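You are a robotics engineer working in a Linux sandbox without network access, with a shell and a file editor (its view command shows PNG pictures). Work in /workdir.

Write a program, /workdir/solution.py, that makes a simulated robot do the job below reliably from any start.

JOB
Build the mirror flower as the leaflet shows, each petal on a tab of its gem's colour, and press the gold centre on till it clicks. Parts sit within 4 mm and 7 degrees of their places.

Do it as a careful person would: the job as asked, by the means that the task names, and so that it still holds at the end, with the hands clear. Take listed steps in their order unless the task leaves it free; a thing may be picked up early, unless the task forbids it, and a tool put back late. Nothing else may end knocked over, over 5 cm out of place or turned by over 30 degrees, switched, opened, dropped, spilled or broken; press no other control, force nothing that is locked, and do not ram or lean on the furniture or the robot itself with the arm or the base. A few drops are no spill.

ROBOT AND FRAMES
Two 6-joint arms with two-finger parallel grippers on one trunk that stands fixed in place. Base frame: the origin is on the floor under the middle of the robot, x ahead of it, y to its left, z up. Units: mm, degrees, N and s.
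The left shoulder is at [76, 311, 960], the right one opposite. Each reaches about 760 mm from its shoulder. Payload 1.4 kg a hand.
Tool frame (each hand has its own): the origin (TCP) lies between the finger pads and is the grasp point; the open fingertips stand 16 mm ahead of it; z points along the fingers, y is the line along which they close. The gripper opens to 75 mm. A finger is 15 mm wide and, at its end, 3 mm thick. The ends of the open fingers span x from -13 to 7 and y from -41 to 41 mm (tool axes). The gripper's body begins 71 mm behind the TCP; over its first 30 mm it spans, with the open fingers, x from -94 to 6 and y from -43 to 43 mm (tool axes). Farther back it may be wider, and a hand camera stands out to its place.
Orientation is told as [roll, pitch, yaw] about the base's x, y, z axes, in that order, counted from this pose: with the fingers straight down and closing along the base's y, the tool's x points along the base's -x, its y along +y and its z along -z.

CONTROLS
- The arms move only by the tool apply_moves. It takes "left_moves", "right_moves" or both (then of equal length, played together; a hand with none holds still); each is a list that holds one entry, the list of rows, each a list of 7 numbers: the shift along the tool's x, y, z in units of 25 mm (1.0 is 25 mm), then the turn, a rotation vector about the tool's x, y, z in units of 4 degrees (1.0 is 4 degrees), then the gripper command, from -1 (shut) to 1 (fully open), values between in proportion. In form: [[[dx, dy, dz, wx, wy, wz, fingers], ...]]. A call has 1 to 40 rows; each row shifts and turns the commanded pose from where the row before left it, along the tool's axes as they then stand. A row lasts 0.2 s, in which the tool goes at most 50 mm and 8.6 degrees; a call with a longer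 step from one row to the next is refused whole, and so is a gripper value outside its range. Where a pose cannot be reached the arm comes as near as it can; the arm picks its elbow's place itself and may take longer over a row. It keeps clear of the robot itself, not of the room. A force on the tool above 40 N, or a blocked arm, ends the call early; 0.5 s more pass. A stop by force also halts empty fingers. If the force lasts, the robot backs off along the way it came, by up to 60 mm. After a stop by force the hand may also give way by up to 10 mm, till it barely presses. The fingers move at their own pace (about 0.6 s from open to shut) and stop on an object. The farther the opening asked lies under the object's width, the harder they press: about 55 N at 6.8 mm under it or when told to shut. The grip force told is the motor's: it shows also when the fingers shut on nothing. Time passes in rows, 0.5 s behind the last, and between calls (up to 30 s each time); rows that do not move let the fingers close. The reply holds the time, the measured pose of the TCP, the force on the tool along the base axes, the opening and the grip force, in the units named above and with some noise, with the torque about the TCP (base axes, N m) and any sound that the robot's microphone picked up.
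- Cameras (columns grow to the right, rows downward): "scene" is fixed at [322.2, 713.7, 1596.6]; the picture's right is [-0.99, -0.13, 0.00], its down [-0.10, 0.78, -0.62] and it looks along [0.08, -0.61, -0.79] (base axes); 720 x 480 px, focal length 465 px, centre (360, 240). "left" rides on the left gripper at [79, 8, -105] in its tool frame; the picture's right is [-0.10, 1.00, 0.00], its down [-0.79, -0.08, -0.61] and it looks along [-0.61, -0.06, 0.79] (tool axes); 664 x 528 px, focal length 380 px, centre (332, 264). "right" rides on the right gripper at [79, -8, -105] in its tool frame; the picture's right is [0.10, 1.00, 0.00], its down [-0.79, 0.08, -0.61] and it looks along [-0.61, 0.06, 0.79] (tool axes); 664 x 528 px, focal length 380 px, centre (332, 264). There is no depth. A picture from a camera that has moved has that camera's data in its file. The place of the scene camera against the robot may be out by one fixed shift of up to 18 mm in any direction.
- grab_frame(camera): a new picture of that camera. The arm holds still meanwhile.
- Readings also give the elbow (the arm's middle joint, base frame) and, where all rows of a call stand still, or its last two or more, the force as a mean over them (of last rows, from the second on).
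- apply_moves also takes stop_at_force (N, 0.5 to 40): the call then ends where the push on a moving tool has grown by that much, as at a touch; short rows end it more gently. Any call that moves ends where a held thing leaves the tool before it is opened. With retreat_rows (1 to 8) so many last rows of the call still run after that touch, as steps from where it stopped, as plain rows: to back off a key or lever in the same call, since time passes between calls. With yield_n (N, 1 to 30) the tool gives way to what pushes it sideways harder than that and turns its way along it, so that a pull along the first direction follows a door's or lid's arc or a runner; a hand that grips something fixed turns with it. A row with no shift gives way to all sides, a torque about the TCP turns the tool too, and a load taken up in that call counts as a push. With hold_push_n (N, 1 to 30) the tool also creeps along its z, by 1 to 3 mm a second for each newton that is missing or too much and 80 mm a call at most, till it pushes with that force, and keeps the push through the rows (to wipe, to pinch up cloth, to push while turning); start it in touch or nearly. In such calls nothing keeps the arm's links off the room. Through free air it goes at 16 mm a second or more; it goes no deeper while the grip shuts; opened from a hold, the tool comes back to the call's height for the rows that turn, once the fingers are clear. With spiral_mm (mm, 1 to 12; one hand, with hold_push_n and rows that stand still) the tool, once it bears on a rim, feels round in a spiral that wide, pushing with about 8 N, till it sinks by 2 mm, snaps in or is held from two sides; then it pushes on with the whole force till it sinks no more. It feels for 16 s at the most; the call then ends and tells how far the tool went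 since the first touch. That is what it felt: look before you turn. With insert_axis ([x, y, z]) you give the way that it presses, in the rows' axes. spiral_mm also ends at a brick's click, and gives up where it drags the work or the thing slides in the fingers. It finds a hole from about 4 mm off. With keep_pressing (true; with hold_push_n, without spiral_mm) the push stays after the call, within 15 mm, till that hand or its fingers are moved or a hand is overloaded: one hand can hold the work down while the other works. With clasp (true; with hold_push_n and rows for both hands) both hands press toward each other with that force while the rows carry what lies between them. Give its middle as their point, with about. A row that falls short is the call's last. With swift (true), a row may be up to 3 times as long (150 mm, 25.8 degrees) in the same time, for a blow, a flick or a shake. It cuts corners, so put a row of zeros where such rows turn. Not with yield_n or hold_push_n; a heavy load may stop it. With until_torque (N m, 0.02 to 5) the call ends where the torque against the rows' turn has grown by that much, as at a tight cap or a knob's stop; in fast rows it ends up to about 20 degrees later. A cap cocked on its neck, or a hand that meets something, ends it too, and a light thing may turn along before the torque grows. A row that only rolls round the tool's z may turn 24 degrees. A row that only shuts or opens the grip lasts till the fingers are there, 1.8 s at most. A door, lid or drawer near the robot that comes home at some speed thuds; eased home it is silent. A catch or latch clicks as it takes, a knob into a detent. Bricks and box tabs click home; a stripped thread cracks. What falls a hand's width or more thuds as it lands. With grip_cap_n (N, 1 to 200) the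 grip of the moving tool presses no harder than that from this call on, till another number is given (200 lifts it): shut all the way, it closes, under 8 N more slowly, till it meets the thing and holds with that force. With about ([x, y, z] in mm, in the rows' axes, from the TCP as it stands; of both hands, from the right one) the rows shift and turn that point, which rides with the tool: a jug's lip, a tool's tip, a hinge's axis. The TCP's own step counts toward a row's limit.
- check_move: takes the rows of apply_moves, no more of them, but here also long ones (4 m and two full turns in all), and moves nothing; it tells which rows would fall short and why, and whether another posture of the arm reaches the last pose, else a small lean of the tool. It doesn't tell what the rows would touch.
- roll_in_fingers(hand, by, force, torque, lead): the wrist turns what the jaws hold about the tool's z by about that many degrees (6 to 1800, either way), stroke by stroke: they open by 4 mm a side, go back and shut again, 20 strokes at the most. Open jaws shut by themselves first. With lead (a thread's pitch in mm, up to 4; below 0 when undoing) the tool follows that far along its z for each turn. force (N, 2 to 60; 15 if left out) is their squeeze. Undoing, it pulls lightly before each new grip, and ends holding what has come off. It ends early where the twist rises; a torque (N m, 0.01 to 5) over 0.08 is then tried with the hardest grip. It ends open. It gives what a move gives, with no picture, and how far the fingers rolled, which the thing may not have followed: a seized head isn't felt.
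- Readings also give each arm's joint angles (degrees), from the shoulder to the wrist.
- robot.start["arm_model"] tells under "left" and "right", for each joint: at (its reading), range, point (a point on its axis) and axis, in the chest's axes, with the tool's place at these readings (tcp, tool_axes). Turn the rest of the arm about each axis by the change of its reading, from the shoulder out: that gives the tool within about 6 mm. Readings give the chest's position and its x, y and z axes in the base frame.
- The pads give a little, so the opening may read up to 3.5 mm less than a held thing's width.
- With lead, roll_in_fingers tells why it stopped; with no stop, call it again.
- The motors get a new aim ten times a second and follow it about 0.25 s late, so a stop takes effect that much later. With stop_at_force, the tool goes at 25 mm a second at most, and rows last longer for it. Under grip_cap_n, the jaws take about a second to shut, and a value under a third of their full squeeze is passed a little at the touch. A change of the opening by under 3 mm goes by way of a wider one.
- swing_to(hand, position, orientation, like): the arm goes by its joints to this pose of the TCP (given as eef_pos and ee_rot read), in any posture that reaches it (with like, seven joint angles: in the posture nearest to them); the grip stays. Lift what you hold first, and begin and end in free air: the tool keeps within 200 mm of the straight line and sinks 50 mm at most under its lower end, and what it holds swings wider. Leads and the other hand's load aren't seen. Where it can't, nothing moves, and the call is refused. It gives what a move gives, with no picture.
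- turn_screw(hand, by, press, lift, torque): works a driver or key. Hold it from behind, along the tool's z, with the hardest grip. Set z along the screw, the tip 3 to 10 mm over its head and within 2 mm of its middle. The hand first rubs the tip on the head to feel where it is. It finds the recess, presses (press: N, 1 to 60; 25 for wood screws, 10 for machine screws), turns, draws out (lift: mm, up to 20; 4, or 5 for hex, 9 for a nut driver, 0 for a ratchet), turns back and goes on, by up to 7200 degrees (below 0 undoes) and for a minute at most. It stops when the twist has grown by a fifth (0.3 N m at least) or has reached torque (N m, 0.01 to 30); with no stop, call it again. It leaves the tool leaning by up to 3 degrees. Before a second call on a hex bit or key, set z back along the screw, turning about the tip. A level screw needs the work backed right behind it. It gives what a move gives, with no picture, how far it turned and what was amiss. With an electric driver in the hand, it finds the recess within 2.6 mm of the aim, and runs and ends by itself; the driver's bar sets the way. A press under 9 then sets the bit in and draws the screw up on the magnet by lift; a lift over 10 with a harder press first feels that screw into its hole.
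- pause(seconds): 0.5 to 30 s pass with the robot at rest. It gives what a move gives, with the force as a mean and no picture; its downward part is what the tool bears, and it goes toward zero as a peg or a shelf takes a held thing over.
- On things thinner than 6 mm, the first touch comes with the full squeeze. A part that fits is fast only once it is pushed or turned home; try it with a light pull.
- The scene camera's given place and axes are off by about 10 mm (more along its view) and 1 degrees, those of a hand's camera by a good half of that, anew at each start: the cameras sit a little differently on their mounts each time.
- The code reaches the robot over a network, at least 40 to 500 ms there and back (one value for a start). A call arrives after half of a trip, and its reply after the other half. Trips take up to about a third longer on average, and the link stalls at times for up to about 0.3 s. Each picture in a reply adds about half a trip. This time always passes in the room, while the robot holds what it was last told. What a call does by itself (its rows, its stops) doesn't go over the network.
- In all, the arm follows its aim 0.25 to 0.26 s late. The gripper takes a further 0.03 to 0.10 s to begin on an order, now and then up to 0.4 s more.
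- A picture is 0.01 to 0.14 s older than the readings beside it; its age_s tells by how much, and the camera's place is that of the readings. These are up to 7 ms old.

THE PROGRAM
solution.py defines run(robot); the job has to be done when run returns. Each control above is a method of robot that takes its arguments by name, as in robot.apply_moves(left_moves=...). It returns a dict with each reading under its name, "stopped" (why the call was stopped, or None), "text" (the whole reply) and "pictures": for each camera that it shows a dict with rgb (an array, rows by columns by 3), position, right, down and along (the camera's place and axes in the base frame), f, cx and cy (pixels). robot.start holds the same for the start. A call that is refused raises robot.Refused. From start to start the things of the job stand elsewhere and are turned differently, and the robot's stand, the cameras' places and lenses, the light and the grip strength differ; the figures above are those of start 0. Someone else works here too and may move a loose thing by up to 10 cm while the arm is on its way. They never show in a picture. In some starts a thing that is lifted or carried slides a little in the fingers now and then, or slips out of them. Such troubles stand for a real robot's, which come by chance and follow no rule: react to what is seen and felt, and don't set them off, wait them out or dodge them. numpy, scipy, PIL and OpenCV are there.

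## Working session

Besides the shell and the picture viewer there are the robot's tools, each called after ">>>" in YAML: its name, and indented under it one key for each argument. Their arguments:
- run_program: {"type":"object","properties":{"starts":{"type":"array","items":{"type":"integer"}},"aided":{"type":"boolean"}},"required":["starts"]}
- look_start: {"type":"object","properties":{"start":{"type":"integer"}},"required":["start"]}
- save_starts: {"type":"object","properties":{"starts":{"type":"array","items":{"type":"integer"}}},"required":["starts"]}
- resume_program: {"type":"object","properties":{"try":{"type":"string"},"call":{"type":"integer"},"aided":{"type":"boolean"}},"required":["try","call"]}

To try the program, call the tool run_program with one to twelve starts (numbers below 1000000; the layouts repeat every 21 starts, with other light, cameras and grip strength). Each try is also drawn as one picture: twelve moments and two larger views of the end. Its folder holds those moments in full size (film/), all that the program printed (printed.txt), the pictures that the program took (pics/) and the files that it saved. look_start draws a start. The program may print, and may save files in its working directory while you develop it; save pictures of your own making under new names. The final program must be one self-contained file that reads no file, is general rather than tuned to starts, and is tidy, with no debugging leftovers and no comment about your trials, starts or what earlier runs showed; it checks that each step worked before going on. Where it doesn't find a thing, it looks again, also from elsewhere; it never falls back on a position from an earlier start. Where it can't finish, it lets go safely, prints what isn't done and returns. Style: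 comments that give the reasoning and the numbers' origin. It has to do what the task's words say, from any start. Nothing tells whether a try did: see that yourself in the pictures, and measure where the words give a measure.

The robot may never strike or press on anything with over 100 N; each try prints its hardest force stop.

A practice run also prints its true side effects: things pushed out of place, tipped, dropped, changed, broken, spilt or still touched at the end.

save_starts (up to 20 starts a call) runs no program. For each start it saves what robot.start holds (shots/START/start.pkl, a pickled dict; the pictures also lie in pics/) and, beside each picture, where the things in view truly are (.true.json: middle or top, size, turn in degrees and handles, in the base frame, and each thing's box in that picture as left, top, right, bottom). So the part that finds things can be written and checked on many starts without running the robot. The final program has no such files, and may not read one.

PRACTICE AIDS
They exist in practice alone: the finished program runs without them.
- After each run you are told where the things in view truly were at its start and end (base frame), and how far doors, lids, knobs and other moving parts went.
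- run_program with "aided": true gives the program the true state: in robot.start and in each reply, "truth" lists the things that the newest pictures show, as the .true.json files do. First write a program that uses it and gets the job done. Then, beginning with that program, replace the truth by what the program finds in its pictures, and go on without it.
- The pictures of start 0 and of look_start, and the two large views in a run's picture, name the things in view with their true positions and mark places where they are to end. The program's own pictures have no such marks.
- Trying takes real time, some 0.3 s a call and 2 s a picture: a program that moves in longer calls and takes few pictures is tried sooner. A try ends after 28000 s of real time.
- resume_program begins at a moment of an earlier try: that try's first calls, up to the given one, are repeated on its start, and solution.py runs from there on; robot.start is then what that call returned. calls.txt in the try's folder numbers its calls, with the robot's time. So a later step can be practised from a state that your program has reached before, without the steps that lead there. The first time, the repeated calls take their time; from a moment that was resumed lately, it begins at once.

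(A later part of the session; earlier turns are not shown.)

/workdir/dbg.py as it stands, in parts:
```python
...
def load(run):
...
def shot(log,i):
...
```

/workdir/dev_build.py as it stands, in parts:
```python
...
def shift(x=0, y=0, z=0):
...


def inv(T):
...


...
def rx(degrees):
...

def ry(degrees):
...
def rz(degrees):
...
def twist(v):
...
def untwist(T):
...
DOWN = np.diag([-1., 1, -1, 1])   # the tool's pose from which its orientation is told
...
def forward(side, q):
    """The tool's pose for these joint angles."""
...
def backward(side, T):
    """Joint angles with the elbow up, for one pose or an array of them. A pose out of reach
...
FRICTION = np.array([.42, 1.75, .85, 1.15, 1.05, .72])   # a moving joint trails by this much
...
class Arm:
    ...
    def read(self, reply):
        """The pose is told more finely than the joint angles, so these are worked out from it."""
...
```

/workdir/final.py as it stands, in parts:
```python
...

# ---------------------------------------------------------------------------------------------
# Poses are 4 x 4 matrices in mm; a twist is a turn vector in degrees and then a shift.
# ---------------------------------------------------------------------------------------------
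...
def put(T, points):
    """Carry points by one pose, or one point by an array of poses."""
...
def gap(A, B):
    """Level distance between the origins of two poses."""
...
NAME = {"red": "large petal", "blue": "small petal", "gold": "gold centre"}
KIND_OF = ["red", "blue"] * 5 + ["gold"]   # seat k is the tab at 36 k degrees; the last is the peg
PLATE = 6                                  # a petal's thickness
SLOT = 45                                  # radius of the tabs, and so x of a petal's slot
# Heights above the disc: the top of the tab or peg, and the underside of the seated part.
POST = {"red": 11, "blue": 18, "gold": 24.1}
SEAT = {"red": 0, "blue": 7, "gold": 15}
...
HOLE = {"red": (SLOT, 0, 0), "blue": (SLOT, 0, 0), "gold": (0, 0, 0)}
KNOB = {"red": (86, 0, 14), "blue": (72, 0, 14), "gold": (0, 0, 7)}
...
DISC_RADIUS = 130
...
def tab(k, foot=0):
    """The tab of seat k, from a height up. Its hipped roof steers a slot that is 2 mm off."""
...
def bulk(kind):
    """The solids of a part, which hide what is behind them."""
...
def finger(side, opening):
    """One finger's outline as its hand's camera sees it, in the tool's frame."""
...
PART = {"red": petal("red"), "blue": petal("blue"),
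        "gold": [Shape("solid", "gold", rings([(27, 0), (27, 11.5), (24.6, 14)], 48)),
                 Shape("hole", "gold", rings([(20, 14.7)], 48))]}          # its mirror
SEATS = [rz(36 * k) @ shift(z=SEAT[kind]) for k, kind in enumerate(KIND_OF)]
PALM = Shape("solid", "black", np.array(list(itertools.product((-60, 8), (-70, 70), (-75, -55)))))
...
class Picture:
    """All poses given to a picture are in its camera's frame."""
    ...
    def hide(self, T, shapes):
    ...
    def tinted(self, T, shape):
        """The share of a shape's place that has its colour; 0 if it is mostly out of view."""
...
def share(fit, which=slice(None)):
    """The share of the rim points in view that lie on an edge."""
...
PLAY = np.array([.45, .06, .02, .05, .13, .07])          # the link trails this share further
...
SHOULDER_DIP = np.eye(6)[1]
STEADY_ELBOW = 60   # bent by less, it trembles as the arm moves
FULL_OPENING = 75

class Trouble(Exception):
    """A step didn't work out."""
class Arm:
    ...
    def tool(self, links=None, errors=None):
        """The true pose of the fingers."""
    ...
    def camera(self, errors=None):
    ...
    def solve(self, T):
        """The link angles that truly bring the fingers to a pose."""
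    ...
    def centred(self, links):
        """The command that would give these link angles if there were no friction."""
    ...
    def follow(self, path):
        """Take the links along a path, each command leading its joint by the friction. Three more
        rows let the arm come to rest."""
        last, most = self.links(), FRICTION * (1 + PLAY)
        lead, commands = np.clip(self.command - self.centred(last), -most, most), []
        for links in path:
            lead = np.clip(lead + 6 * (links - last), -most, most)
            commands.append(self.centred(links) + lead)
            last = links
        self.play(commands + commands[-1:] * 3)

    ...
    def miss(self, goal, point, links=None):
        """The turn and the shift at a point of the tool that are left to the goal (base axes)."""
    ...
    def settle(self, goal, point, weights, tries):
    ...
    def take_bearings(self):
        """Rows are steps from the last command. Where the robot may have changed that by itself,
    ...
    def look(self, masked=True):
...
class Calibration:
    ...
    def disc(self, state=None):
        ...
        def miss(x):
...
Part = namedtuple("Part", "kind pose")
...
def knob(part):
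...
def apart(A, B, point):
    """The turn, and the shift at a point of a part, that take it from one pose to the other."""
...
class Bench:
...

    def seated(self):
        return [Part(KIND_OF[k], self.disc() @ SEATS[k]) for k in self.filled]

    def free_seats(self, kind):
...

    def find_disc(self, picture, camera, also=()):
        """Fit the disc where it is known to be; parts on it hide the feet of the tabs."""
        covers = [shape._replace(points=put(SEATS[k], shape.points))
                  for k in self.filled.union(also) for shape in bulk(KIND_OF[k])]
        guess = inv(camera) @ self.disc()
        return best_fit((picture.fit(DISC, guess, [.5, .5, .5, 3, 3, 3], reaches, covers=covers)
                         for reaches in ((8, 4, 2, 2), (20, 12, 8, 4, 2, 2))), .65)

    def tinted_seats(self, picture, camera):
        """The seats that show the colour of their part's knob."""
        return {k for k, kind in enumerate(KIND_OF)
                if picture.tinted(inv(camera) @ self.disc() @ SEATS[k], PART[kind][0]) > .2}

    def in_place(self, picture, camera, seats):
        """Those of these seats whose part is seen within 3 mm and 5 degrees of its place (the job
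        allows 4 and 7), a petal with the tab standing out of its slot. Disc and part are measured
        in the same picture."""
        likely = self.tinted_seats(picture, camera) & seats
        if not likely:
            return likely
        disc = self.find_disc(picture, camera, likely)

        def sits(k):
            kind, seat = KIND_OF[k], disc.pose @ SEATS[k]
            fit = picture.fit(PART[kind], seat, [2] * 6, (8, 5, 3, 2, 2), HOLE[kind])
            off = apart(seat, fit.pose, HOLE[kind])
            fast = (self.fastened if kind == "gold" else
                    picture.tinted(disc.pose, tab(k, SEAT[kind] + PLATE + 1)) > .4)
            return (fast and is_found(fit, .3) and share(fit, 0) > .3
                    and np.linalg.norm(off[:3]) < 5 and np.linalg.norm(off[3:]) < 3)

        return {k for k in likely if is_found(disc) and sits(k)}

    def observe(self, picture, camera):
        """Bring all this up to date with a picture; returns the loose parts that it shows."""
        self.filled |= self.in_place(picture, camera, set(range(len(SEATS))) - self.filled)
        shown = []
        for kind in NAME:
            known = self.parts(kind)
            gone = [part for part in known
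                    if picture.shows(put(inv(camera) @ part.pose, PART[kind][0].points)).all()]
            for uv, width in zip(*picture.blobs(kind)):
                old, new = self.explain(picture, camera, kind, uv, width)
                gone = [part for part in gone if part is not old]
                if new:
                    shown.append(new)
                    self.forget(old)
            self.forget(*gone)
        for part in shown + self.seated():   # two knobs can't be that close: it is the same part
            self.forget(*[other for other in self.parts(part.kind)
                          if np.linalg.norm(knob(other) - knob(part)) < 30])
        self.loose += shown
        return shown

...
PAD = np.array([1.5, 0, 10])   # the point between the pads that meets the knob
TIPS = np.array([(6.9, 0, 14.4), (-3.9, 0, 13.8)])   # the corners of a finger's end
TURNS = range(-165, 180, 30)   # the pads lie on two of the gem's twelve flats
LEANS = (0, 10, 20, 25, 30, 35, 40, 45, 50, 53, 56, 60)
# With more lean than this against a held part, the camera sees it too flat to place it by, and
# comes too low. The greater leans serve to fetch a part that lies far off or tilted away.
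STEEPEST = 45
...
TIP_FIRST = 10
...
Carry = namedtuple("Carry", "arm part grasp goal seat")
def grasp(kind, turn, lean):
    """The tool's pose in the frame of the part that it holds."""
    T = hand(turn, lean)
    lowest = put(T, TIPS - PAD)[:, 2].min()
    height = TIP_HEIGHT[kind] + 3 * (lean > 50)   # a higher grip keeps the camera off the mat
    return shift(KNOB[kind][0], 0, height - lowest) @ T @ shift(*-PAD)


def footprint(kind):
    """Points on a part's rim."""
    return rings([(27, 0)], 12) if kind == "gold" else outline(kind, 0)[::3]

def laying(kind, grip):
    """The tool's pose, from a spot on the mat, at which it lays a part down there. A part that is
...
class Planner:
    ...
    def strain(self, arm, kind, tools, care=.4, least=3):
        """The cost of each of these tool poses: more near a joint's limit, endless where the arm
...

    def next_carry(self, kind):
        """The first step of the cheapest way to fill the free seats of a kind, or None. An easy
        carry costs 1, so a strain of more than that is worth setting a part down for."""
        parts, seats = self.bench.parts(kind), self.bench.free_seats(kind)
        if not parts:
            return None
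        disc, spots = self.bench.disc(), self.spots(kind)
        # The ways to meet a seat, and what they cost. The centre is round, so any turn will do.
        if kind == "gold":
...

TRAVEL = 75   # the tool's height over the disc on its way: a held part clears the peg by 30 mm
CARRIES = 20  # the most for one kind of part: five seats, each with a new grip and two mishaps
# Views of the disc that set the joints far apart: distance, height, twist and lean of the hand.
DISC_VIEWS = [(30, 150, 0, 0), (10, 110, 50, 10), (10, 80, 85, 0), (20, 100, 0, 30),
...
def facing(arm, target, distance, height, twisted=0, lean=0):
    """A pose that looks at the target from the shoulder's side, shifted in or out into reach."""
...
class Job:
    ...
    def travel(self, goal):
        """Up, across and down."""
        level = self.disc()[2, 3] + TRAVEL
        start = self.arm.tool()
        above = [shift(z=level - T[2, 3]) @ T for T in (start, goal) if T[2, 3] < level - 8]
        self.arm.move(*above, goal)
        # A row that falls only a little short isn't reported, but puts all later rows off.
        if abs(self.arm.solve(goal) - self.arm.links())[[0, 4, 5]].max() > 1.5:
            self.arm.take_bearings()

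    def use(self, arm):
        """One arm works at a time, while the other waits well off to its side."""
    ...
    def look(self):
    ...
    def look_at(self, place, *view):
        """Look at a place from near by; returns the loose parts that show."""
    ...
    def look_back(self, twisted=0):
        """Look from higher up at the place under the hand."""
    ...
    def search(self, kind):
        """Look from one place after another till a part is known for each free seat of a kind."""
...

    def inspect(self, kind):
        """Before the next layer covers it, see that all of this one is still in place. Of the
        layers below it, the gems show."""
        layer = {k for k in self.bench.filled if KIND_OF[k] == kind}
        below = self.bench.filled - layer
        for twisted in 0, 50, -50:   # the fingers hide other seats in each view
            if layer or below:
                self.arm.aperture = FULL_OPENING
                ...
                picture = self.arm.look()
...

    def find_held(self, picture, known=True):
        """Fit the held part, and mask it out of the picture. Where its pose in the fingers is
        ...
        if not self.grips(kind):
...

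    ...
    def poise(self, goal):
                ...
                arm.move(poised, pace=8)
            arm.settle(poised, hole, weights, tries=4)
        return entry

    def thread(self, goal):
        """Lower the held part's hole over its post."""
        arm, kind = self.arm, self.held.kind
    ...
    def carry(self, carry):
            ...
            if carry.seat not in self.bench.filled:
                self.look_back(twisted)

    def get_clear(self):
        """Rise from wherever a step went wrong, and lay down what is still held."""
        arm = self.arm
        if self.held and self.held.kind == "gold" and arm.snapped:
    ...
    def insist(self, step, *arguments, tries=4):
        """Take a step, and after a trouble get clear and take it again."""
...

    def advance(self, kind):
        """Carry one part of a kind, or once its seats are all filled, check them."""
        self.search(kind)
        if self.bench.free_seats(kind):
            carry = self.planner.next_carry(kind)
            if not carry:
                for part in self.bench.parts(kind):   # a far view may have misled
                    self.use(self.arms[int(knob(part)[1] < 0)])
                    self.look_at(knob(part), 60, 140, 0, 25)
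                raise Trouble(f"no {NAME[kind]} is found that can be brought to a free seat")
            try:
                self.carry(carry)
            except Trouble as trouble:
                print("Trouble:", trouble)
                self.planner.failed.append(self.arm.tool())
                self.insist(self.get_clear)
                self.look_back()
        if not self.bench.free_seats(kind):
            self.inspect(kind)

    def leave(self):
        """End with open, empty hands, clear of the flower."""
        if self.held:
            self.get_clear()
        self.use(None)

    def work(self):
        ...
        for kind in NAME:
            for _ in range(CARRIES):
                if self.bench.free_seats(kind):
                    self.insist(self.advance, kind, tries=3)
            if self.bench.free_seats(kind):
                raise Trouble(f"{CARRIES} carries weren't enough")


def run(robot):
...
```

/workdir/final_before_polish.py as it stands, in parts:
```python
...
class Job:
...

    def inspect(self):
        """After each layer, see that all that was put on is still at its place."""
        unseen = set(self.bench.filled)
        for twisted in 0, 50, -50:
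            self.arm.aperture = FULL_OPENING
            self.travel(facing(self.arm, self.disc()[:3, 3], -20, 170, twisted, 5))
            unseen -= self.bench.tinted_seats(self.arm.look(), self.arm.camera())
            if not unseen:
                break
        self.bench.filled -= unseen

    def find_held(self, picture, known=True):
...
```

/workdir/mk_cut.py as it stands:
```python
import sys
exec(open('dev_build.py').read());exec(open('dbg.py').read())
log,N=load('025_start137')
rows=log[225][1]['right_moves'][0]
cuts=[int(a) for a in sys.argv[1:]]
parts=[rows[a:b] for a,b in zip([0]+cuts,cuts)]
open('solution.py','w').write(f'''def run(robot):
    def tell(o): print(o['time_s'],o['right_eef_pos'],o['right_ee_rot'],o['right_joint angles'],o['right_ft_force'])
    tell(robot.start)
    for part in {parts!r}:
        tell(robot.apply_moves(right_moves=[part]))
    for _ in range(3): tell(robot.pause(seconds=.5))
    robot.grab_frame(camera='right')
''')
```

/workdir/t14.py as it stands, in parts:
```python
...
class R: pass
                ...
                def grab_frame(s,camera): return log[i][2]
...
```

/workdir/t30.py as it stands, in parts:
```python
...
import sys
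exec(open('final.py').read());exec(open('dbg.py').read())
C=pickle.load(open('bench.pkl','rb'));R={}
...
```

>>> resume_program:
  try: "025_start137"
  call: 224

```text
start 137: the program ran to its end; ended at 506 s after 5 calls; force stops 0; side effects: flower narrow is still touched; picture: runs/027_start137/film.png
truly, at the start (base frame, mm): large flower petal middle [382.0, 559.0, 750.0], turned -134.0 degrees; large flower petal middle [382.0, 375.0, 758.0], turned -130.0 degrees; large flower petal middle [369.0, 244.0, 758.0], turned 90.0 degrees; large flower petal middle [566.0, 474.0, 757.0], turned 102.0 degrees; large flower petal middle [535.0, 272.0, 758.0], turned -96.0 degrees; small flower petal middle [425.0, -138.0, 758.0], turned -62.0 degrees; small flower petal middle [428.0, -291.0, 758.0], turned 170.0 degrees; small flower petal middle [326.0, -330.0, 758.0], turned 48.0 degrees; small flower petal middle [585.0, -130.0, 758.0], turned -78.0 degrees; small flower petal middle [618.0, -344.0, 758.0], turned 76.0 degrees; gold flower centre middle [318.0, -166.0, 755.0], turned -88.0 degrees; marble disc middle [467.0, 50.0, 765.0], turned -90.0 degrees; green project board middle [455.0, 50.0, 748.0], turned -90.0 degrees; flower leaflet middle [768.0, 146.0, 873.0], turned -95.0 degrees
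truly, at the end (base frame, mm): large flower petal middle [485.0, 113.0, 768.0], turned -18.0 degrees; large flower petal middle [484.0, -12.0, 768.0], turned -163.0 degrees; large flower petal middle [411.0, 12.0, 768.0], turned 126.0 degrees; large flower petal middle [530.0, 50.0, 768.0], turned -90.0 degrees; small flower petal middle [556.0, -66.0, 812.0], turned -96.0 degrees; small flower petal middle [618.0, -344.0, 758.0], turned 76.0 degrees; gold flower centre middle [318.0, -166.0, 755.0], turned -88.0 degrees; marble disc middle [465.0, 50.0, 765.0], turned -90.0 degrees; green project board middle [455.0, 50.0, 748.0], turned -90.0 degrees; flower leaflet middle [768.0, 146.0, 873.0], turned -95.0 degrees
499.8 [607.7, -134.5, 833.9] [3.5, -28.6, 52.9] [13.4, 70.3, 0.0, 28.7, 60.3, 69.5, -36.6] [7.8, 2.1, -1.2]
501.8 [575.4, -71.6, 830.2] [2.5, -26.8, 37.7] [22.2, 60.1, 0.0, 49.7, 44.9, 80.7, -13.9] [6.9, 2.2, -0.6]
502.9 [568.7, -75.4, 820.6] [2.7, -25.0, 35.9] [22.3, 60.0, 0.0, 51.7, 44.6, 81.6, -12.5] [-3.0, -2.3, -3.3]
504.1 [570.9, -74.5, 823.7] [2.6, -25.5, 36.0] [22.3, 60.0, 0.0, 51.1, 44.6, 81.6, -12.5] [-2.4, -1.9, -2.6]
505.2 [571.1, -74.4, 823.9] [2.6, -25.5, 36.0] [22.3, 60.0, 0.0, 51.1, 44.6, 81.7, -12.5] [-2.9, -1.4, -2.4]
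```

```bash
cd /workdir && python3 mk_cut.py 10
```

```text
(no output)
```

>>> resume_program:
  try: "025_start137"
  call: 224

```text
start 137: the program ran to its end; ended at 506 s after 5 calls; force stops 0; side effects: flower narrow is still touched; picture: runs/028_start137/film.png
truly, at the start (base frame, mm): large flower petal middle [382.0, 559.0, 750.0], turned -134.0 degrees; large flower petal middle [382.0, 375.0, 758.0], turned -130.0 degrees; large flower petal middle [369.0, 244.0, 758.0], turned 90.0 degrees; large flower petal middle [566.0, 474.0, 757.0], turned 102.0 degrees; large flower petal middle [535.0, 272.0, 758.0], turned -96.0 degrees; small flower petal middle [425.0, -138.0, 758.0], turned -62.0 degrees; small flower petal middle [428.0, -291.0, 758.0], turned 170.0 degrees; small flower petal middle [326.0, -330.0, 758.0], turned 48.0 degrees; small flower petal middle [585.0, -130.0, 758.0], turned -78.0 degrees; small flower petal middle [618.0, -344.0, 758.0], turned 76.0 degrees; gold flower centre middle [318.0, -166.0, 755.0], turned -88.0 degrees; marble disc middle [467.0, 50.0, 765.0], turned -90.0 degrees; green project board middle [455.0, 50.0, 748.0], turned -90.0 degrees; flower leaflet middle [768.0, 146.0, 873.0], turned -95.0 degrees
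truly, at the end (base frame, mm): large flower petal middle [486.0, 115.0, 768.0], turned -17.0 degrees; large flower petal middle [492.0, 0.0, 782.0], turned -159.0 degrees; large flower petal middle [414.0, 13.0, 768.0], turned 127.0 degrees; large flower petal middle [533.0, 54.0, 768.0], turned -89.0 degrees; small flower petal middle [444.0, 6.0, 786.0], turned 174.0 degrees; small flower petal middle [517.0, -45.0, 808.0], turned -119.0 degrees; gold flower centre middle [318.0, -166.0, 755.0], turned -88.0 degrees; marble disc middle [467.0, 52.0, 765.0], turned -89.0 degrees; green project board middle [455.0, 50.0, 748.0], turned -90.0 degrees; flower leaflet middle [768.0, 146.0, 873.0], turned -95.0 degrees
499.8 [607.7, -134.5, 833.9] [3.5, -28.6, 52.9] [13.4, 70.3, 0.0, 28.7, 60.3, 69.5, -36.6] [7.8, 2.1, -1.2]
502.6 [544.8, -55.9, 823.6] [-6.1, -23.9, 18.7] [29.1, 57.3, 0.0, 56.0, 44.2, 100.2, 9.6] [-2.1, -8.0, -3.9]
503.7 [529.0, -56.8, 821.8] [-6.5, -20.7, 18.1] [29.8, 57.2, 0.0, 56.0, 47.8, 100.5, 11.1] [-1.7, -5.5, -2.3]
504.9 [529.0, -56.4, 822.0] [-6.5, -20.7, 18.1] [29.8, 57.1, 0.0, 56.0, 47.8, 100.5, 11.1] [1.3, -3.5, -1.4]
506.0 [529.0, -55.9, 822.4] [-6.5, -20.8, 18.1] [29.9, 57.1, 0.0, 56.0, 47.8, 100.5, 11.1] [1.4, -4.6, -1.7]
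```

```bash
cd /workdir && cat > t38.py <<'E'
"""elbow residual at the end of long calls against elbow angle and its speed in the last rows"""
exec(open('dev_build.py').read());exec(open('dbg.py').read())
import os
R=[]
for d in sorted(glob.glob('runs/02[45]_*')):
    run=os.path.basename(d)
    log,N=pickle.load(open(d+'/log.pkl','rb'));C={}
    for i,(n,kw,o) in enumerate(log):
        if 'refused' in o: continue
        if n=='swing_to':
            nm=kw['hand'];r,p,y=kw['orientation'];C[nm]=shift(*kw['position'])@rz(y)@ry(p)@rx(r)@DOWN
        elif n=='apply_moves':
            nm=[k for k in kw if k.endswith('_moves')][0][:-6];side=1 if nm=='left' else -1
            Q=[backward(side,C[nm])]
            for row in kw[nm+'_moves'][0]:
                C[nm]=C[nm]@twist(np.r_[np.array(row[3:6])*4,np.array(row[:3])*25]);Q.append(backward(side,C[nm]))
            Q=np.array(Q);q=np.delete(o[nm+'_joint angles'],2)
            if len(Q)>8 and abs(Q[-1]-Q[-4]).max()<1e-3 and run!='025_start137':
                v=np.diff(Q[:,2]);last=v[-9:-3]
                if abs(last.sum())>2: R.append((Q[-1,2],abs(last).max(),(q[2]-Q[-1,2])*np.sign(last.sum())+FRICTION[2],q[1]-Q[-1,1]))
R=np.array(R)
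for a,b in (28,40),(40,50),(50,60),(60,70),(70,85),(85,150):
    print('elbow',a,b,end=': ')
    for c,d in (0,1.2),(1.2,2),(2,3),(3,5),(5,20):
        m=(R[:,0]>=a)&(R[:,0]<b)&(R[:,1]>=c)&(R[:,1]<d)
        print(f'v{c}-{d} n{m.sum():3d} rms {np.sqrt(np.mean(R[m,2]**2)) if m.any() else 0:.1f} max {abs(R[m,2]).max(initial=0):.1f}',end=' | ')
    print()
E
python3 t38.py; for r in runs/02[2-5]_*; do python3 - $r <<'E'
import sys,pickle,numpy as np
log,N=pickle.load(open(sys.argv[1]+'/log.pkl','rb'))
b=[j for t,j,k in N if t=='bearings']
ins=[len(k['filled']) for t,j,k in N if t=='inspect']
off=max([abs(k['off'][[0,4,5]]).max() for t,j,k in N if t=='travel'],default=0)
print(sys.argv[1],'inspect',ins,'bearings',len(b),'off %.1f'%off)
E
done
```

```text
elbow 28 40: v0-1.2 n  5 rms 1.2 max 1.5 | v1.2-2 n 23 rms 1.3 max 3.9 | v2-3 n 24 rms 1.4 max 3.7 | v3-5 n 27 rms 1.9 max 5.3 | v5-20 n 11 rms 1.3 max 3.5 | 
elbow 40 50: v0-1.2 n 18 rms 0.8 max 1.4 | v1.2-2 n 67 rms 1.0 max 3.1 | v2-3 n 57 rms 0.8 max 2.2 | v3-5 n 50 rms 1.2 max 3.5 | v5-20 n 16 rms 1.6 max 3.2 | 
elbow 50 60: v0-1.2 n 59 rms 0.5 max 1.3 | v1.2-2 n152 rms 0.8 max 2.5 | v2-3 n 85 rms 0.7 max 1.9 | v3-5 n 44 rms 1.4 max 2.6 | v5-20 n 39 rms 1.4 max 3.1 | 
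elbow 60 70: v0-1.2 n 59 rms 0.5 max 1.4 | v1.2-2 n 83 rms 0.8 max 1.8 | v2-3 n 44 rms 0.6 max 2.2 | v3-5 n 27 rms 1.3 max 2.3 | v5-20 n 41 rms 1.0 max 3.1 | 
elbow 70 85: v0-1.2 n 43 rms 0.5 max 1.2 | v1.2-2 n113 rms 0.5 max 1.5 | v2-3 n 32 rms 0.6 max 2.2 | v3-5 n 22 rms 0.6 max 1.5 | v5-20 n  6 rms 1.4 max 1.9 | 
elbow 85 150: v0-1.2 n146 rms 0.4 max 1.3 | v1.2-2 n234 rms 0.4 max 0.9 | v2-3 n105 rms 0.5 max 2.1 | v3-5 n 45 rms 0.8 max 1.9 | v5-20 n  8 rms 0.9 max 2.2 | 
runs/022_start105 inspect [5, 10, 11] bearings 0 off 0.0
runs/022_start106 inspect [5, 10, 11] bearings 0 off 0.0
runs/022_start107 inspect [5, 10, 11] bearings 0 off 0.0
runs/022_start108 inspect [5, 10, 11] bearings 0 off 0.0
runs/022_start109 inspect [5, 10, 11] bearings 0 off 0.0
runs/022_start110 inspect [5, 10, 11] bearings 0 off 0.0
runs/022_start111 inspect [5, 10, 11] bearings 0 off 0.0
runs/022_start112 inspect [5, 10, 11] bearings 0 off 0.0
runs/022_start113 inspect [5, 10, 11] bearings 0 off 0.0
runs/022_start114 inspect [5, 10, 11] bearings 0 off 0.0
runs/022_start115 inspect [5, 10, 11] bearings 0 off 0.0
runs/022_start116 inspect [5, 10, 11] bearings 0 off 0.0
runs/024_start117 inspect [5, 10, 11] bearings 1 off 1.0
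runs/024_start118 inspect [5, 10, 11] bearings 1 off 0.7
runs/024_start119 inspect [5, 10, 11] bearings 1 off 0.5
runs/024_start120 inspect [5, 10, 11] bearings 1 off 0.5
runs/024_start121 inspect [5, 10, 11] bearings 1 off 0.5
runs/024_start122 inspect [5, 10, 11] bearings 1 off 0.6
runs/024_start123 inspect [5, 10, 11] bearings 1 off 0.7
runs/024_start124 inspect [5, 10, 11] bearings 1 off 0.6
runs/024_start125 inspect [5, 10, 11] bearings 1 off 0.5
runs/024_start126 inspect [5, 10, 11] bearings 1 off 0.5
runs/024_start127 inspect [5, 10, 11] bearings 1 off 0.9
runs/024_start128 inspect [5, 10, 11] bearings 1 off 0.7
runs/025_start129 inspect [5, 10, 11] bearings 1 off 0.6
runs/025_start130 inspect [5, 10, 11] bearings 1 off 0.6
runs/025_start131 inspect [5, 10, 11] bearings 1 off 0.7
runs/025_start132 inspect [5, 10, 11] bearings 1 off 0.4
runs/025_start133 inspect [5, 10, 11] bearings 1 off 0.8
runs/025_start134 inspect [5, 10, 11] bearings 1 off 0.6
runs/025_start135 inspect [5, 10, 11] bearings 1 off 0.6
runs/025_start136 inspect [5, 10, 11] bearings 1 off 0.6
runs/025_start137 inspect [5] bearings 2 off 9.2
runs/025_start140 inspect [5, 10, 11] bearings 1 off 0.5
runs/025_start161 inspect [5, 10, 11] bearings 1 off 0.6
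runs/025_start182 inspect [5, 10, 11] bearings 1 off 0.6Traceback (most recent call last):
  File "<stdin>", line 2, in <module>
FileNotFoundError: [Errno 2] No such file or directory: 'runs/023_start106/log.pkl'
```

```bash
cd /workdir && cat > mk_slow.py <<'E'
import sys
exec(open('dev_build.py').read());exec(open('dbg.py').read())
log,N=load('025_start137');C={};P=[]
for i,(n,kw,o) in enumerate(log[:226]):
    if n=='swing_to':
        nm=kw['hand'];r,p,y=kw['orientation'];C[nm]=shift(*kw['position'])@rz(y)@ry(p)@rx(r)@DOWN
    elif n=='apply_moves':
        nm=[k for k in kw if k.endswith('_moves')][0][:-6]
        if i==225: P=[C[nm]]
        for row in kw[nm+'_moves'][0]:
            C[nm]=C[nm]@twist(np.r_[np.array(row[3:6])*4,np.array(row[:3])*25])
            if i==225: P.append(C[nm])
dz,pace=map(float,sys.argv[1:3])
Q=[backward(-1,shift(z=dz*min(n/2,1))@T) for n,T in enumerate(P[:12])]
path=[Q[0]]
for q in Q[1:]: path+=list(np.linspace(path[-1],q,int(abs(q-path[-1])[2]/pace)+2)[1:])
T=[forward(-1,q) for q in path];S=[untwist(inv(A)@B) for A,B in zip(T,T[1:])]
rows=[np.r_[s[3:]/25,s[:3]/4,-1].tolist() for s in S];print(len(rows),T[-1][:3,3])
open('solution.py','w').write(f'''def run(robot):
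    def tell(o): print(o['time_s'],o['right_eef_pos'],o['right_ee_rot'],o['right_joint angles'],o['right_ft_force'])
    tell(robot.apply_moves(right_moves=[{rows!r}]))
    tell(robot.pause(seconds=1))
    robot.grab_frame(camera='right')
''')
E
python3 mk_slow.py -15 1.2
```

```text
30 [534.19  -8.69 832.23]
```

>>> resume_program:
  try: "025_start137"
  call: 224

```text
start 137: the program ran to its end; ended at 509 s after 3 calls; force stops 0; side effects: flower narrow is still touched; picture: runs/029_start137/film.png
truly, at the start (base frame, mm): large flower petal middle [382.0, 559.0, 750.0], turned -134.0 degrees; large flower petal middle [382.0, 375.0, 758.0], turned -130.0 degrees; large flower petal middle [369.0, 244.0, 758.0], turned 90.0 degrees; large flower petal middle [566.0, 474.0, 757.0], turned 102.0 degrees; large flower petal middle [535.0, 272.0, 758.0], turned -96.0 degrees; small flower petal middle [425.0, -138.0, 758.0], turned -62.0 degrees; small flower petal middle [428.0, -291.0, 758.0], turned 170.0 degrees; small flower petal middle [326.0, -330.0, 758.0], turned 48.0 degrees; small flower petal middle [585.0, -130.0, 758.0], turned -78.0 degrees; small flower petal middle [618.0, -344.0, 758.0], turned 76.0 degrees; gold flower centre middle [318.0, -166.0, 755.0], turned -88.0 degrees; marble disc middle [467.0, 50.0, 765.0], turned -90.0 degrees; green project board middle [455.0, 50.0, 748.0], turned -90.0 degrees; flower leaflet middle [768.0, 146.0, 873.0], turned -95.0 degrees
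truly, at the end (base frame, mm): large flower petal middle [485.0, 113.0, 768.0], turned -18.0 degrees; large flower petal middle [484.0, -12.0, 768.0], turned -163.0 degrees; large flower petal middle [411.0, 12.0, 768.0], turned 126.0 degrees; large flower petal middle [411.0, 89.0, 768.0], turned 56.0 degrees; large flower petal middle [530.0, 50.0, 768.0], turned -90.0 degrees; small flower petal middle [448.0, 103.0, 775.0], turned 17.0 degrees; small flower petal middle [447.0, -2.0, 775.0], turned 161.0 degrees; small flower petal middle [409.0, 51.0, 775.0], turned 89.0 degrees; small flower petal middle [517.0, 5.0, 800.0], turned -120.0 degrees; gold flower centre middle [318.0, -166.0, 755.0], turned -88.0 degrees; marble disc middle [465.0, 50.0, 765.0], turned -90.0 degrees; green project board middle [455.0, 50.0, 748.0], turned -90.0 degrees; flower leaflet middle [768.0, 146.0, 873.0], turned -95.0 degrees
506.6 [529.0, -11.6, 809.9] [-0.2, -24.5, 14.2] [32.6, 59.0, 0.0, 55.9, 41.8, 97.7, 16.9] [-1.5, -1.9, -4.0]
508.2 [530.1, -11.3, 812.1] [-0.2, -24.8, 13.5] [32.6, 59.0, 0.0, 55.4, 42.1, 98.0, 17.5] [-1.9, -3.6, -3.8]
```

```bash
cd /workdir && cp final.py final_025.py && cat > t39.py <<'E'
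"""strict in-place test on all filled seats in the inspect pictures, with and without covers"""
exec(open('final.py').read());exec(open('dbg.py').read())
import os
def measures(pic,disc,k,filled,cover):
    kind,seat=KIND_OF[k],disc@SEATS[k]
    covers=[s._replace(points=put(inv(SEATS[k])@SEATS[j],s.points)) for j in filled if j!=k for s in bulk(KIND_OF[j])] if cover else ()
    fit=pic.fit(PART[kind],seat,[2]*6,(8,5,3,2,2),HOLE[kind],covers)
    off=apart(seat,fit.pose,HOLE[kind])
    t=1 if kind=='gold' else pic.tinted(disc,tab(k,SEAT[kind]+PLATE+1))
    return pic.tinted(seat,PART[kind][0]),t,share(fit),fit.hits.sum(),share(fit,0),np.linalg.norm(off[:3]),np.linalg.norm(off[3:])
out=[]
for d in sorted(glob.glob('runs/02[45]_*')):
    run=os.path.basename(d);log,N=load(run);looks={}
    for n,(t,j,k) in enumerate(N):
        if t=='look': looks[log[j][1].get('camera')]=k
        if t=='inspect':
            m=n-1
            while N[m][0] in('find_disc','travel'):
                if N[m][0]=='find_disc':
                    i=N[m][1];L=looks[log[i][1]['camera']];pic=Picture(shot(log,i),L['gains'])
                    pic.hide(inv(L['mount']),[finger(1,75),finger(-1,75),PALM])
                    for s in k['filled']:
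                        out.append((run,i,len(k['filled']),s,measures(pic,N[m][2]['fit'][0],s,k['filled'],False),measures(pic,N[m][2]['fit'][0],s,k['filled'],True)))
                m-=1
                if N[m][0]=='travel' and N[m-1][0]!='find_disc': break
pickle.dump(out,open('t39.pkl','wb'))
def ok(m): return m[0]>.2 and m[1]>.4 and m[2]>.3 and m[3]>25 and m[4]>.3 and m[5]<5 and m[6]<3
for n in 5,10,11:
    for kind in NAME:
        o=[r for r in out if r[2]==n and KIND_OF[r[3]]==kind and r[4][0]>.2]
        if o:
            for c in 4,5:
                M=np.array([r[c] for r in o]);print(n,kind,'covers' if c==5 else 'plain ',len(o),'ok',sum(ok(r[c]) for r in o),'min',M.min(0)[:5],'p5',np.percentile(M,5,0)[:5],'max',M.max(0)[5:],'p95',np.percentile(M,95,0)[5:])
E
time python3 t39.py
python3 - <<'E'
exec(open('/workdir/final.py').read());import pickle,glob
for d in sorted(glob.glob('/workdir/runs/02[245]_*')):
    log,N=pickle.load(open(d+'/log.pkl','rb'))
    for t,j,k in N:
        if t=='look' and '137' not in d:
            for kind,T in k['shown']:
                if gap(T@shift(*HOLE[kind]),k['disc'])<135: print(d[-12:],j,kind,put(T,KNOB[kind]).round(),round(gap(T@shift(*HOLE[kind]),k['disc'])))
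E
```

```text
5 red plain  138 ok 134 min [ 0.7   0.    0.4  37.    0.45] p5 [ 0.76  0.53  0.44 41.    0.5 ] max [1.44 0.82] p95 [1.17 0.69]
5 red covers 138 ok 134 min [ 0.7   0.    0.4  37.    0.45] p5 [ 0.76  0.53  0.44 41.    0.5 ] max [1.44 0.82] p95 [1.17 0.69]
10 red plain  125 ok 107 min [ 0.71  0.52  0.24 21.    0.36] p5 [ 0.74  0.6   0.27 25.    0.46] max [1.26 1.39] p95 [0.91 0.71]
10 red covers 125 ok 101 min [ 0.71  0.52  0.27 11.    0.41] p5 [ 0.74  0.6   0.36 17.2   0.48] max [1.17 0.93] p95 [0.94 0.69]
10 blue plain  127 ok 127 min [ 0.73  0.49  0.62 48.    0.52] p5 [ 0.77  0.61  0.65 53.9   0.62] max [1.78 0.93] p95 [1.07 0.75]
10 blue covers 127 ok 127 min [ 0.73  0.49  0.62 48.    0.52] p5 [ 0.77  0.61  0.65 53.9   0.62] max [1.78 0.93] p95 [1.07 0.75]
11 red plain  107 ok 70 min [ 0.72  0.13  0.14 12.    0.41] p5 [ 0.73  0.36  0.2  18.    0.5 ] max [1.19 1.12] p95 [0.82 0.72]
11 red covers 107 ok 70 min [0.72 0.13 0.24 9.   0.43] p5 [ 0.73  0.36  0.27 10.3   0.49] max [1.15 1.09] p95 [0.77 0.73]
11 blue plain  108 ok 102 min [ 0.73  0.28  0.42 27.    0.52] p5 [ 0.74  0.41  0.5  38.35  0.61] max [1.67 0.87] p95 [1.09 0.67]
11 blue covers 108 ok 102 min [ 0.73  0.28  0.55 23.    0.52] p5 [ 0.74  0.41  0.59 32.7   0.61] max [1.43 0.87] p95 [1.12 0.7 ]
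11 gold plain  23 ok 23 min [ 0.34  1.    0.77 75.    0.63] p5 [ 0.35  1.    0.77 76.2   0.65] max [0.71 0.66] p95 [0.7  0.64]
11 gold covers 23 ok 23 min [ 0.34  1.    0.77 75.    0.63] p5 [ 0.35  1.    0.77 76.2   0.65] max [0.71 0.66] p95 [0.7  0.64]
024_start122 94 red [346.  49. 779.] 45
real	1m30.159s
user	1m29.367s
sys	0m0.382s
```

```bash
cd /workdir && python3 - <<'E'
import pickle,glob,numpy as np
W=[]
for d in sorted(glob.glob('/workdir/runs/02[0245]_*')):
    try: log,N=pickle.load(open(d+'/log.pkl','rb'))
    except Exception: continue
    if '137' in d: continue
    W+=[(np.hypot(*k['went'][3:5]),k['went'][5],d[-12:],j) for t,j,k in N if t=='sunk']
W.sort(reverse=True);print(len(W));print(*W[:12],sep='\n')
E
python3 - <<'E'
s=open('/workdir/final.py').read()
def rep(a,b):
    global s
    assert s.count(a)==1,(s.count(a),a)
    s=s.replace(a,b)

rep('''KIND_OF = ["red", "blue"] * 5 + ["gold"]   # seat k is the tab at 36 k degrees; the last is the peg
''','''KIND_OF = ["red", "blue"] * 5 + ["gold"]   # seat k is the tab at 36 k degrees; the last is the peg
# For each seat, the seats on whose parts its own part lies.
UNDER = [{k - 1, (k + 1) % 10} if k % 2 else set() for k in range(10)] + [set(range(10))]
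''')
rep('''STEADY_ELBOW = 60   # bent by less, it trembles as the arm moves
''','''# Bent by less than this, the elbow trembles as it moves, and the more the faster it goes: at
# 5 degrees a row the hand dips by some 30 mm, at 1.2 by under half of that.
STEADY_ELBOW = 60
''')
rep('''        """Take the links along a path, each command leading its joint by the friction. Three more
        rows let the arm come to rest."""
        last, most = self.links(), FRICTION * (1 + PLAY)
        lead, commands = np.clip(self.command - self.centred(last), -most, most), []
        for links in path:
            lead = np.clip(lead + 6 * (links - last), -most, most)
            commands.append(self.centred(links) + lead)
            last = links
''','''        """Take the links along a path, each command leading its joint by the friction, and slowly
        where the elbow would tremble. Three more rows let the arm come to rest."""
        last, most = self.links(), FRICTION * (1 + PLAY)
        lead, commands = np.clip(self.command - self.centred(last), -most, most), []
        for point in path:
            pace = 1.2 + max(min(point[2], last[2]) - STEADY_ELBOW, 0) / 8
            for links in np.linspace(last, point, int(abs(point - last)[2] / pace) + 2)[1:]:
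                lead = np.clip(lead + 6 * (links - last), -most, most)
                commands.append(self.centred(links) + lead)
                last = links
''')
rep('''    def seated(self):
        return [Part(KIND_OF[k], self.disc() @ SEATS[k]) for k in self.filled]
''','''    def fallen(self, part):
        """Whether a loose part lies on the flower."""
        return gap(part.pose @ shift(*HOLE[part.kind]), self.disc()) < DISC_RADIUS

    def seated(self):
        return [Part(KIND_OF[k], self.disc() @ SEATS[k]) for k in self.filled]

    def vacate(self, seats):
        """The parts of these seats count as loose again, and so do all that lie on them."""
        for k in sorted(self.filled):
            if k in seats or UNDER[k] & seats:
                self.filled.remove(k)
                self.loose.append(Part(KIND_OF[k], self.disc() @ SEATS[k]))
''')
rep('''    def tinted_seats(self, picture, camera):
        """The seats that show the colour of their part's knob."""
        return {k for k, kind in enumerate(KIND_OF)
                if picture.tinted(inv(camera) @ self.disc() @ SEATS[k], PART[kind][0]) > .2}

''','')
rep('''        likely = self.tinted_seats(picture, camera) & seats
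''','''        likely = {k for k in seats
                  if picture.tinted(inv(camera) @ self.disc() @ SEATS[k], PART[KIND_OF[k]][0]) > .2}
''')
rep('''            kind, seat = KIND_OF[k], disc.pose @ SEATS[k]
            fit =''','''            kind, seat = KIND_OF[k], disc.pose @ SEATS[k]
            # Of a covered petal little but the gem shows, which fills 0.7 of its place or more.
            if any(k in UNDER[other] for other in self.filled | likely):
                return picture.tinted(seat, PART[kind][0]) > .55
            fit =''')
rep('''        self.filled |= self.in_place(picture, camera, set(range(len(SEATS))) - self.filled)
''','''        placed = self.in_place(picture, camera, set(range(len(SEATS))) - self.filled)
        self.filled |= {k for k in placed if UNDER[k] <= self.filled | placed}
''')

# planner
rep('''TURNS = range(-165, 180, 30)   # the pads lie on two of the gem's twelve flats
LEANS = (0, 10, 20, 25, 30, 35, 40, 45, 50, 53, 56, 60)
''','''# Each grip is a turn, at which the pads lie on two of the gem's twelve flats, and a lean.
TURNS, LEANS = np.array(list(itertools.product(
    range(-165, 180, 30), (0, 10, 20, 25, 30, 35, 40, 45, 50, 53, 56, 60)))).T
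''')
rep('''    return shift(KNOB[kind][0], 0, height - lowest) @ T @ shift(*-PAD)

''','''    return shift(KNOB[kind][0], 0, height - lowest) @ T @ shift(*-PAD)


GRASPS = {kind: np.array([grasp(kind, *angles) for angles in zip(TURNS, LEANS)]) for kind in NAME}

''')
a=s.index('    def next_carry(self, kind):');b=s.index('# ---------------------------------------------------------------------------------------------\n# The job.')
s=s[:a]+'''    def strains(self, kind, tools, **options):
        """For tool poses with a row for each grip: the left arm's rows, then the right arm's."""
        return np.concatenate([self.strain(arm, kind, tools, **options) for arm in self.arms])

    def grip_costs(self, parts, spots):
        """What each of these rows costs: in itself, at each part and at each spot."""
        kind, lying = parts[0].kind, np.array([part.pose for part in parts])
        laid = np.array([laying(kind, T) for T in GRASPS[kind]])
        # The camera sees best with upright fingers and the slot before them.
        own = 1 + (LEANS / 40) ** 4 + (kind != "gold") * (TURNS / 150) ** 4
        return (np.tile(own, 2)[:, None], self.strains(kind, lying @ GRASPS[kind][:, None]),
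                self.strains(kind, spots @ laid[:, None], least=10))

    def carry(self, row, part, goal, seat=None):
        arm, grip = divmod(row, len(TURNS))
        return Carry(self.arms[arm], part, GRASPS[part.kind][grip], inv(self.bench.disc()) @ goal,
                     seat)

    def clearing(self, part):
        """The easiest carry of a part to the mat, or None."""
        spots = self.spots(part.kind)
        ways = sum(self.grip_costs([part], spots))
        if not np.isfinite(ways).any():
            return None
        row, spot = np.unravel_index(ways.argmin(), ways.shape)
        return self.carry(row, part, spots[spot])

    def next_carry(self, kind):
        """The first step of the cheapest way to fill the free seats of a kind, or None. An easy
        carry costs 1, so a strain of more than that is worth setting a part down for."""
        strays = [part for part in self.bench.loose if part.kind != kind and self.bench.fallen(part)]
        if strays:   # they would be in the way, or be buried
            return self.clearing(max(strays, key=lambda part: knob(part)[2]))
        parts, seats = self.bench.parts(kind), self.bench.free_seats(kind)
        if not parts:
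            return None
        spots = self.spots(kind)
        costs, at_part, at_spot = self.grip_costs(parts, spots)
        # The ways to meet a seat, and what they cost. The centre is round, so any turn will do.
        if kind == "gold":
            manners, extra = [rz(a) for a in range(0, 360, 30)], 0
        else:
            manners, extra = [np.eye(4), shift(SLOT) @ ry(-TIP_FIRST) @ shift(-SLOT)], [0, 3]
        ends = self.bench.disc() @ np.array(SEATS)[seats, None] @ np.array(manners)
        at_end = self.strains(kind, ends @ GRASPS[kind][:, None, None], care=2) + extra
        at_end[np.tile(LEANS, 2) > STEEPEST] = np.inf
        # For each grip and seat, the cost from holding the part to having it there, by way of
        # up to two spots. A lean matters more at the seat than on the mat.
        direct = at_end.min(2) + 2 * costs - 1
        onward = direct
        for _ in range(2):
            lying = (at_spot[:, :, None] + onward[:, None]).min(0)
            staged = (at_spot + costs)[:, :, None] + lying
            onward = np.minimum(direct, staged.min(1, initial=np.inf))
        ways = at_part[:, :, None] + onward[:, None]
        totals = ways.min(0)
        pairs = [(p, s) for p, s in zip(*linear_sum_assignment(np.minimum(totals, 1e3)))
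                 if np.isfinite(totals[p, s])]
        if not pairs:
            return None
        # First goes a part that has fallen on the flower; then the seat that needs the most lean,
        # while no gem is in the camera's way; else the easiest.
        fallen = [self.bench.fallen(part) for part in parts]
        hard = direct.min(0) * (direct.min(0) > 3)
        p, s = max(pairs, key=lambda pair: (fallen[pair[0]], hard[pair[1]], -totals[pair]))
        row = ways[:, p, s].argmin()
        if direct[row, s] <= onward[row, s]:
            return self.carry(row, parts[p], ends[s, at_end[row, s].argmin()], seats[s])
        return self.carry(row, parts[p], spots[staged[row, :, s].argmin()])


'''+s[b:]
rep('''        strays = [part for part in self.bench.loose if part.kind != kind and self.bench.fallen(part)]
''','''        strays = [part for part in filter(self.bench.fallen, self.bench.loose) if part.kind != kind]
''')

# job
rep('''TRAVEL = 75   # the tool's height over the disc on its way: a held part clears the peg by 30 mm
CARRIES = 20  # the most for one kind of part: five seats, each with a new grip and two mishaps
''','''TRAVEL = 95    # the tool's height over the disc on its way: a held part clears the gems by 45 mm
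CARRIES = 44   # the most in all: eleven seats, each with a new grip and two mishaps
''')
rep('''        # A row that falls only a little short isn't reported, but puts all later rows off.
        if abs(self.arm.solve(goal) - self.arm.links())[[0, 4, 5]].max() > 1.5:
            self.arm.take_bearings()
''','''        # Neither a light snag nor a row that falls only a little short is reported. The joints that
        # bear no weight show both, since they otherwise end within a degree of their aim.
        if abs(self.arm.solve(goal) - self.arm.links())[[0, 4, 5]].max() > 2:
            raise Trouble(f"the {self.arm.name} hand was held up on its way")
''')
a=s.index('    def inspect(self, kind):');b=s.index('    def find_held(')
s=s[:a]+'''    def inspect(self):
        """See that all seated parts are still in place."""
        unseen = set(self.bench.filled)
        for twisted in 0, 50, -50:   # the fingers hide other seats in each view
            if unseen:
                self.arm.aperture = FULL_OPENING
                self.travel(facing(self.arm, self.disc()[:3, 3], -20, 170, twisted, 5))
                unseen -= self.bench.in_place(self.arm.look(), self.arm.camera(), unseen)
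        self.bench.vacate(unseen)

'''+s[b:]
rep('''            arm.settle(poised, hole, weights, tries=4)
        return entry
''','''            arm.settle(poised, hole, weights, tries=4)
            if abs(arm.miss(poised, hole)).max() > 20:
                raise Trouble(f"something keeps a {NAME[kind]} from its post")
        return entry
''')
rep('''                self.look_back(twisted)

    def get_clear''','''                self.look_back(twisted)
        if carry.seat not in self.bench.filled:
            raise Trouble(f"a {NAME[carry.part.kind]} isn't seen in its seat")

    def get_clear''')
a=s.index('    def advance(self, kind):');b=s.index('    def leave(self):')
s=s[:a]+'''    def advance(self, kind):
        """Carry one part. The flower is inspected after a trouble, which may have upset it, and
        before the next layer covers this one."""
        if not self.bench.fastened:
            self.search(kind)
        if self.bench.free_seats(kind) and not self.bench.fastened:
            carry = self.planner.next_carry(kind)
            if not carry:
                for part in list(self.bench.loose):   # a far view may have misled
                    if part.kind == kind or self.bench.fallen(part):
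                        self.use(self.arms[int(knob(part)[1] < 0)])
                        self.look_at(knob(part), 60, 140, 0, 25)
                raise Trouble(f"no {NAME[kind]} is found that can be brought to a free seat")
            try:
                self.carry(carry)
            except Trouble as trouble:
                print("Trouble:", trouble)
                self.planner.failed.append(self.arm.tool())
                self.insist(self.get_clear)
                self.look_back()
                return self.inspect()
        if not self.bench.free_seats(kind):
            self.inspect()

'''+s[b:]
rep('''        for kind in NAME:
            for _ in range(CARRIES):
                if self.bench.free_seats(kind):
                    self.insist(self.advance, kind, tries=3)
            if self.bench.free_seats(kind):
                raise Trouble(f"{CARRIES} carries weren't enough")
''','''        for _ in range(CARRIES):
            kind = next(kind for kind in NAME if self.bench.free_seats(kind))
            self.insist(self.advance, kind, tries=3)
            if self.bench.fastened:   # it locks the petals in, and nothing may be pulled at now
                return
        raise Trouble(f"{CARRIES} carries weren't enough")
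''')
open('/workdir/final.py','w').write(s)
E
awk 'length>100{print FILENAME": "FNR}' final.py; cat t_plan.py
```

```text
395
(np.float64(3.930181670399571), np.float64(0.1705742056217332), '025_start135', 49)
(np.float64(3.451041317276764), np.float64(11.205790005118956), '025_start134', 54)
(np.float64(3.0978604525520392), np.float64(10.483066586856808), '022_start113', 50)
(np.float64(2.789253693324807), np.float64(11.410895249107625), '025_start129', 245)
(np.float64(2.6841050079120707), np.float64(10.885441703422089), '022_start114', 178)
(np.float64(2.618050856189724), np.float64(10.72823612789091), '025_start140', 51)
(np.float64(2.588788444540443), np.float64(10.234549888183096), '025_start135', 59)
(np.float64(2.5576014277958405), np.float64(-0.3622036558729178), '025_start133', 296)
(np.float64(2.539422934626809), np.float64(11.027588557977651), '025_start130', 169)
(np.float64(2.5164783751801765), np.float64(11.004208207181136), '022_start105', 231)
(np.float64(2.4509627011766404), np.float64(11.026882846077456), '025_start129', 180)
(np.float64(2.450676503792946), np.float64(-0.47630361812798583), '025_start135', 256)
exec(open('dev_build.py').read());exec(open('dbg.py').read())
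import json
class R: pass
DISCS={**{k:(467,0) for k in(0,8,19)},**{k:(467,50) for k in(1,3,9,11)},**{k:(467,-50) for k in(2,12,13,16,18)},**{k:(517,-100) for k in(4,7,10)},5:(517,50),6:(517,50),14:(617,-50),15:(467,-100),17:(417,0)}
for n in map(int,sys.argv[1:]) if sys.argv[1:] else range(20):
    r=R();r.start=pickle.load(open(f'shots/{n}/start.pkl','rb'))
    cal=Calibration();cal.state[:4]=[*DISCS[n],758,0]
    arms=[Arm(r,k,cal.errors(k)) for k in('left','right')];b=Bench(cal);pl=Planner(arms,b)
    seen={}
    for f in glob.glob(f'shots/{n}/pics/*.true.json'):
        for t in json.load(open(f))['things']: seen[tuple(t['centre'])]=t
    for t in seen.values():
        k={'large':'red','small':'blue','gold':'gold'}.get(t['name'].split()[0])
        if k: b.loose.append(Part(k,shift(*t['centre'][:2],748)@rz(t['yaw']+90)@shift(x=-{'red':65.5,'blue':55.3,'gold':0}[k])))
    if n==7: b.loose=[Part(p.kind,shift(675,-409,749)@ry(17)@rz(174+90)@shift(x=-55.3)) if abs(knob(p)[0]-675)<20 and p.kind=='blue' else p for p in b.loose]
    out=[];t0=time.time()
    for k in NAME:
        for it in range(20):
            if not b.parts(k): break
            c=pl.next_carry(k)
            if not c: out.append('NO '+k);break
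            b.forget(c.part)
            lean=round(180-slope(c.grasp));turn=round(wrap(heading_of(c.grasp)))
            out.append(f"{c.arm.name[0].upper()}{'*' if c.seat is None else c.seat}({turn},{lean}{",T" if slope(c.goal)>1 else ""})")
            if c.seat is None: b.loose.append(Part(k,b.disc()@c.goal))
            else: b.filled.add(c.seat)
        out.append('|')
    print(n,DISCS[n],len(b.filled),' '.join(out),round(time.time()-t0,1))
```

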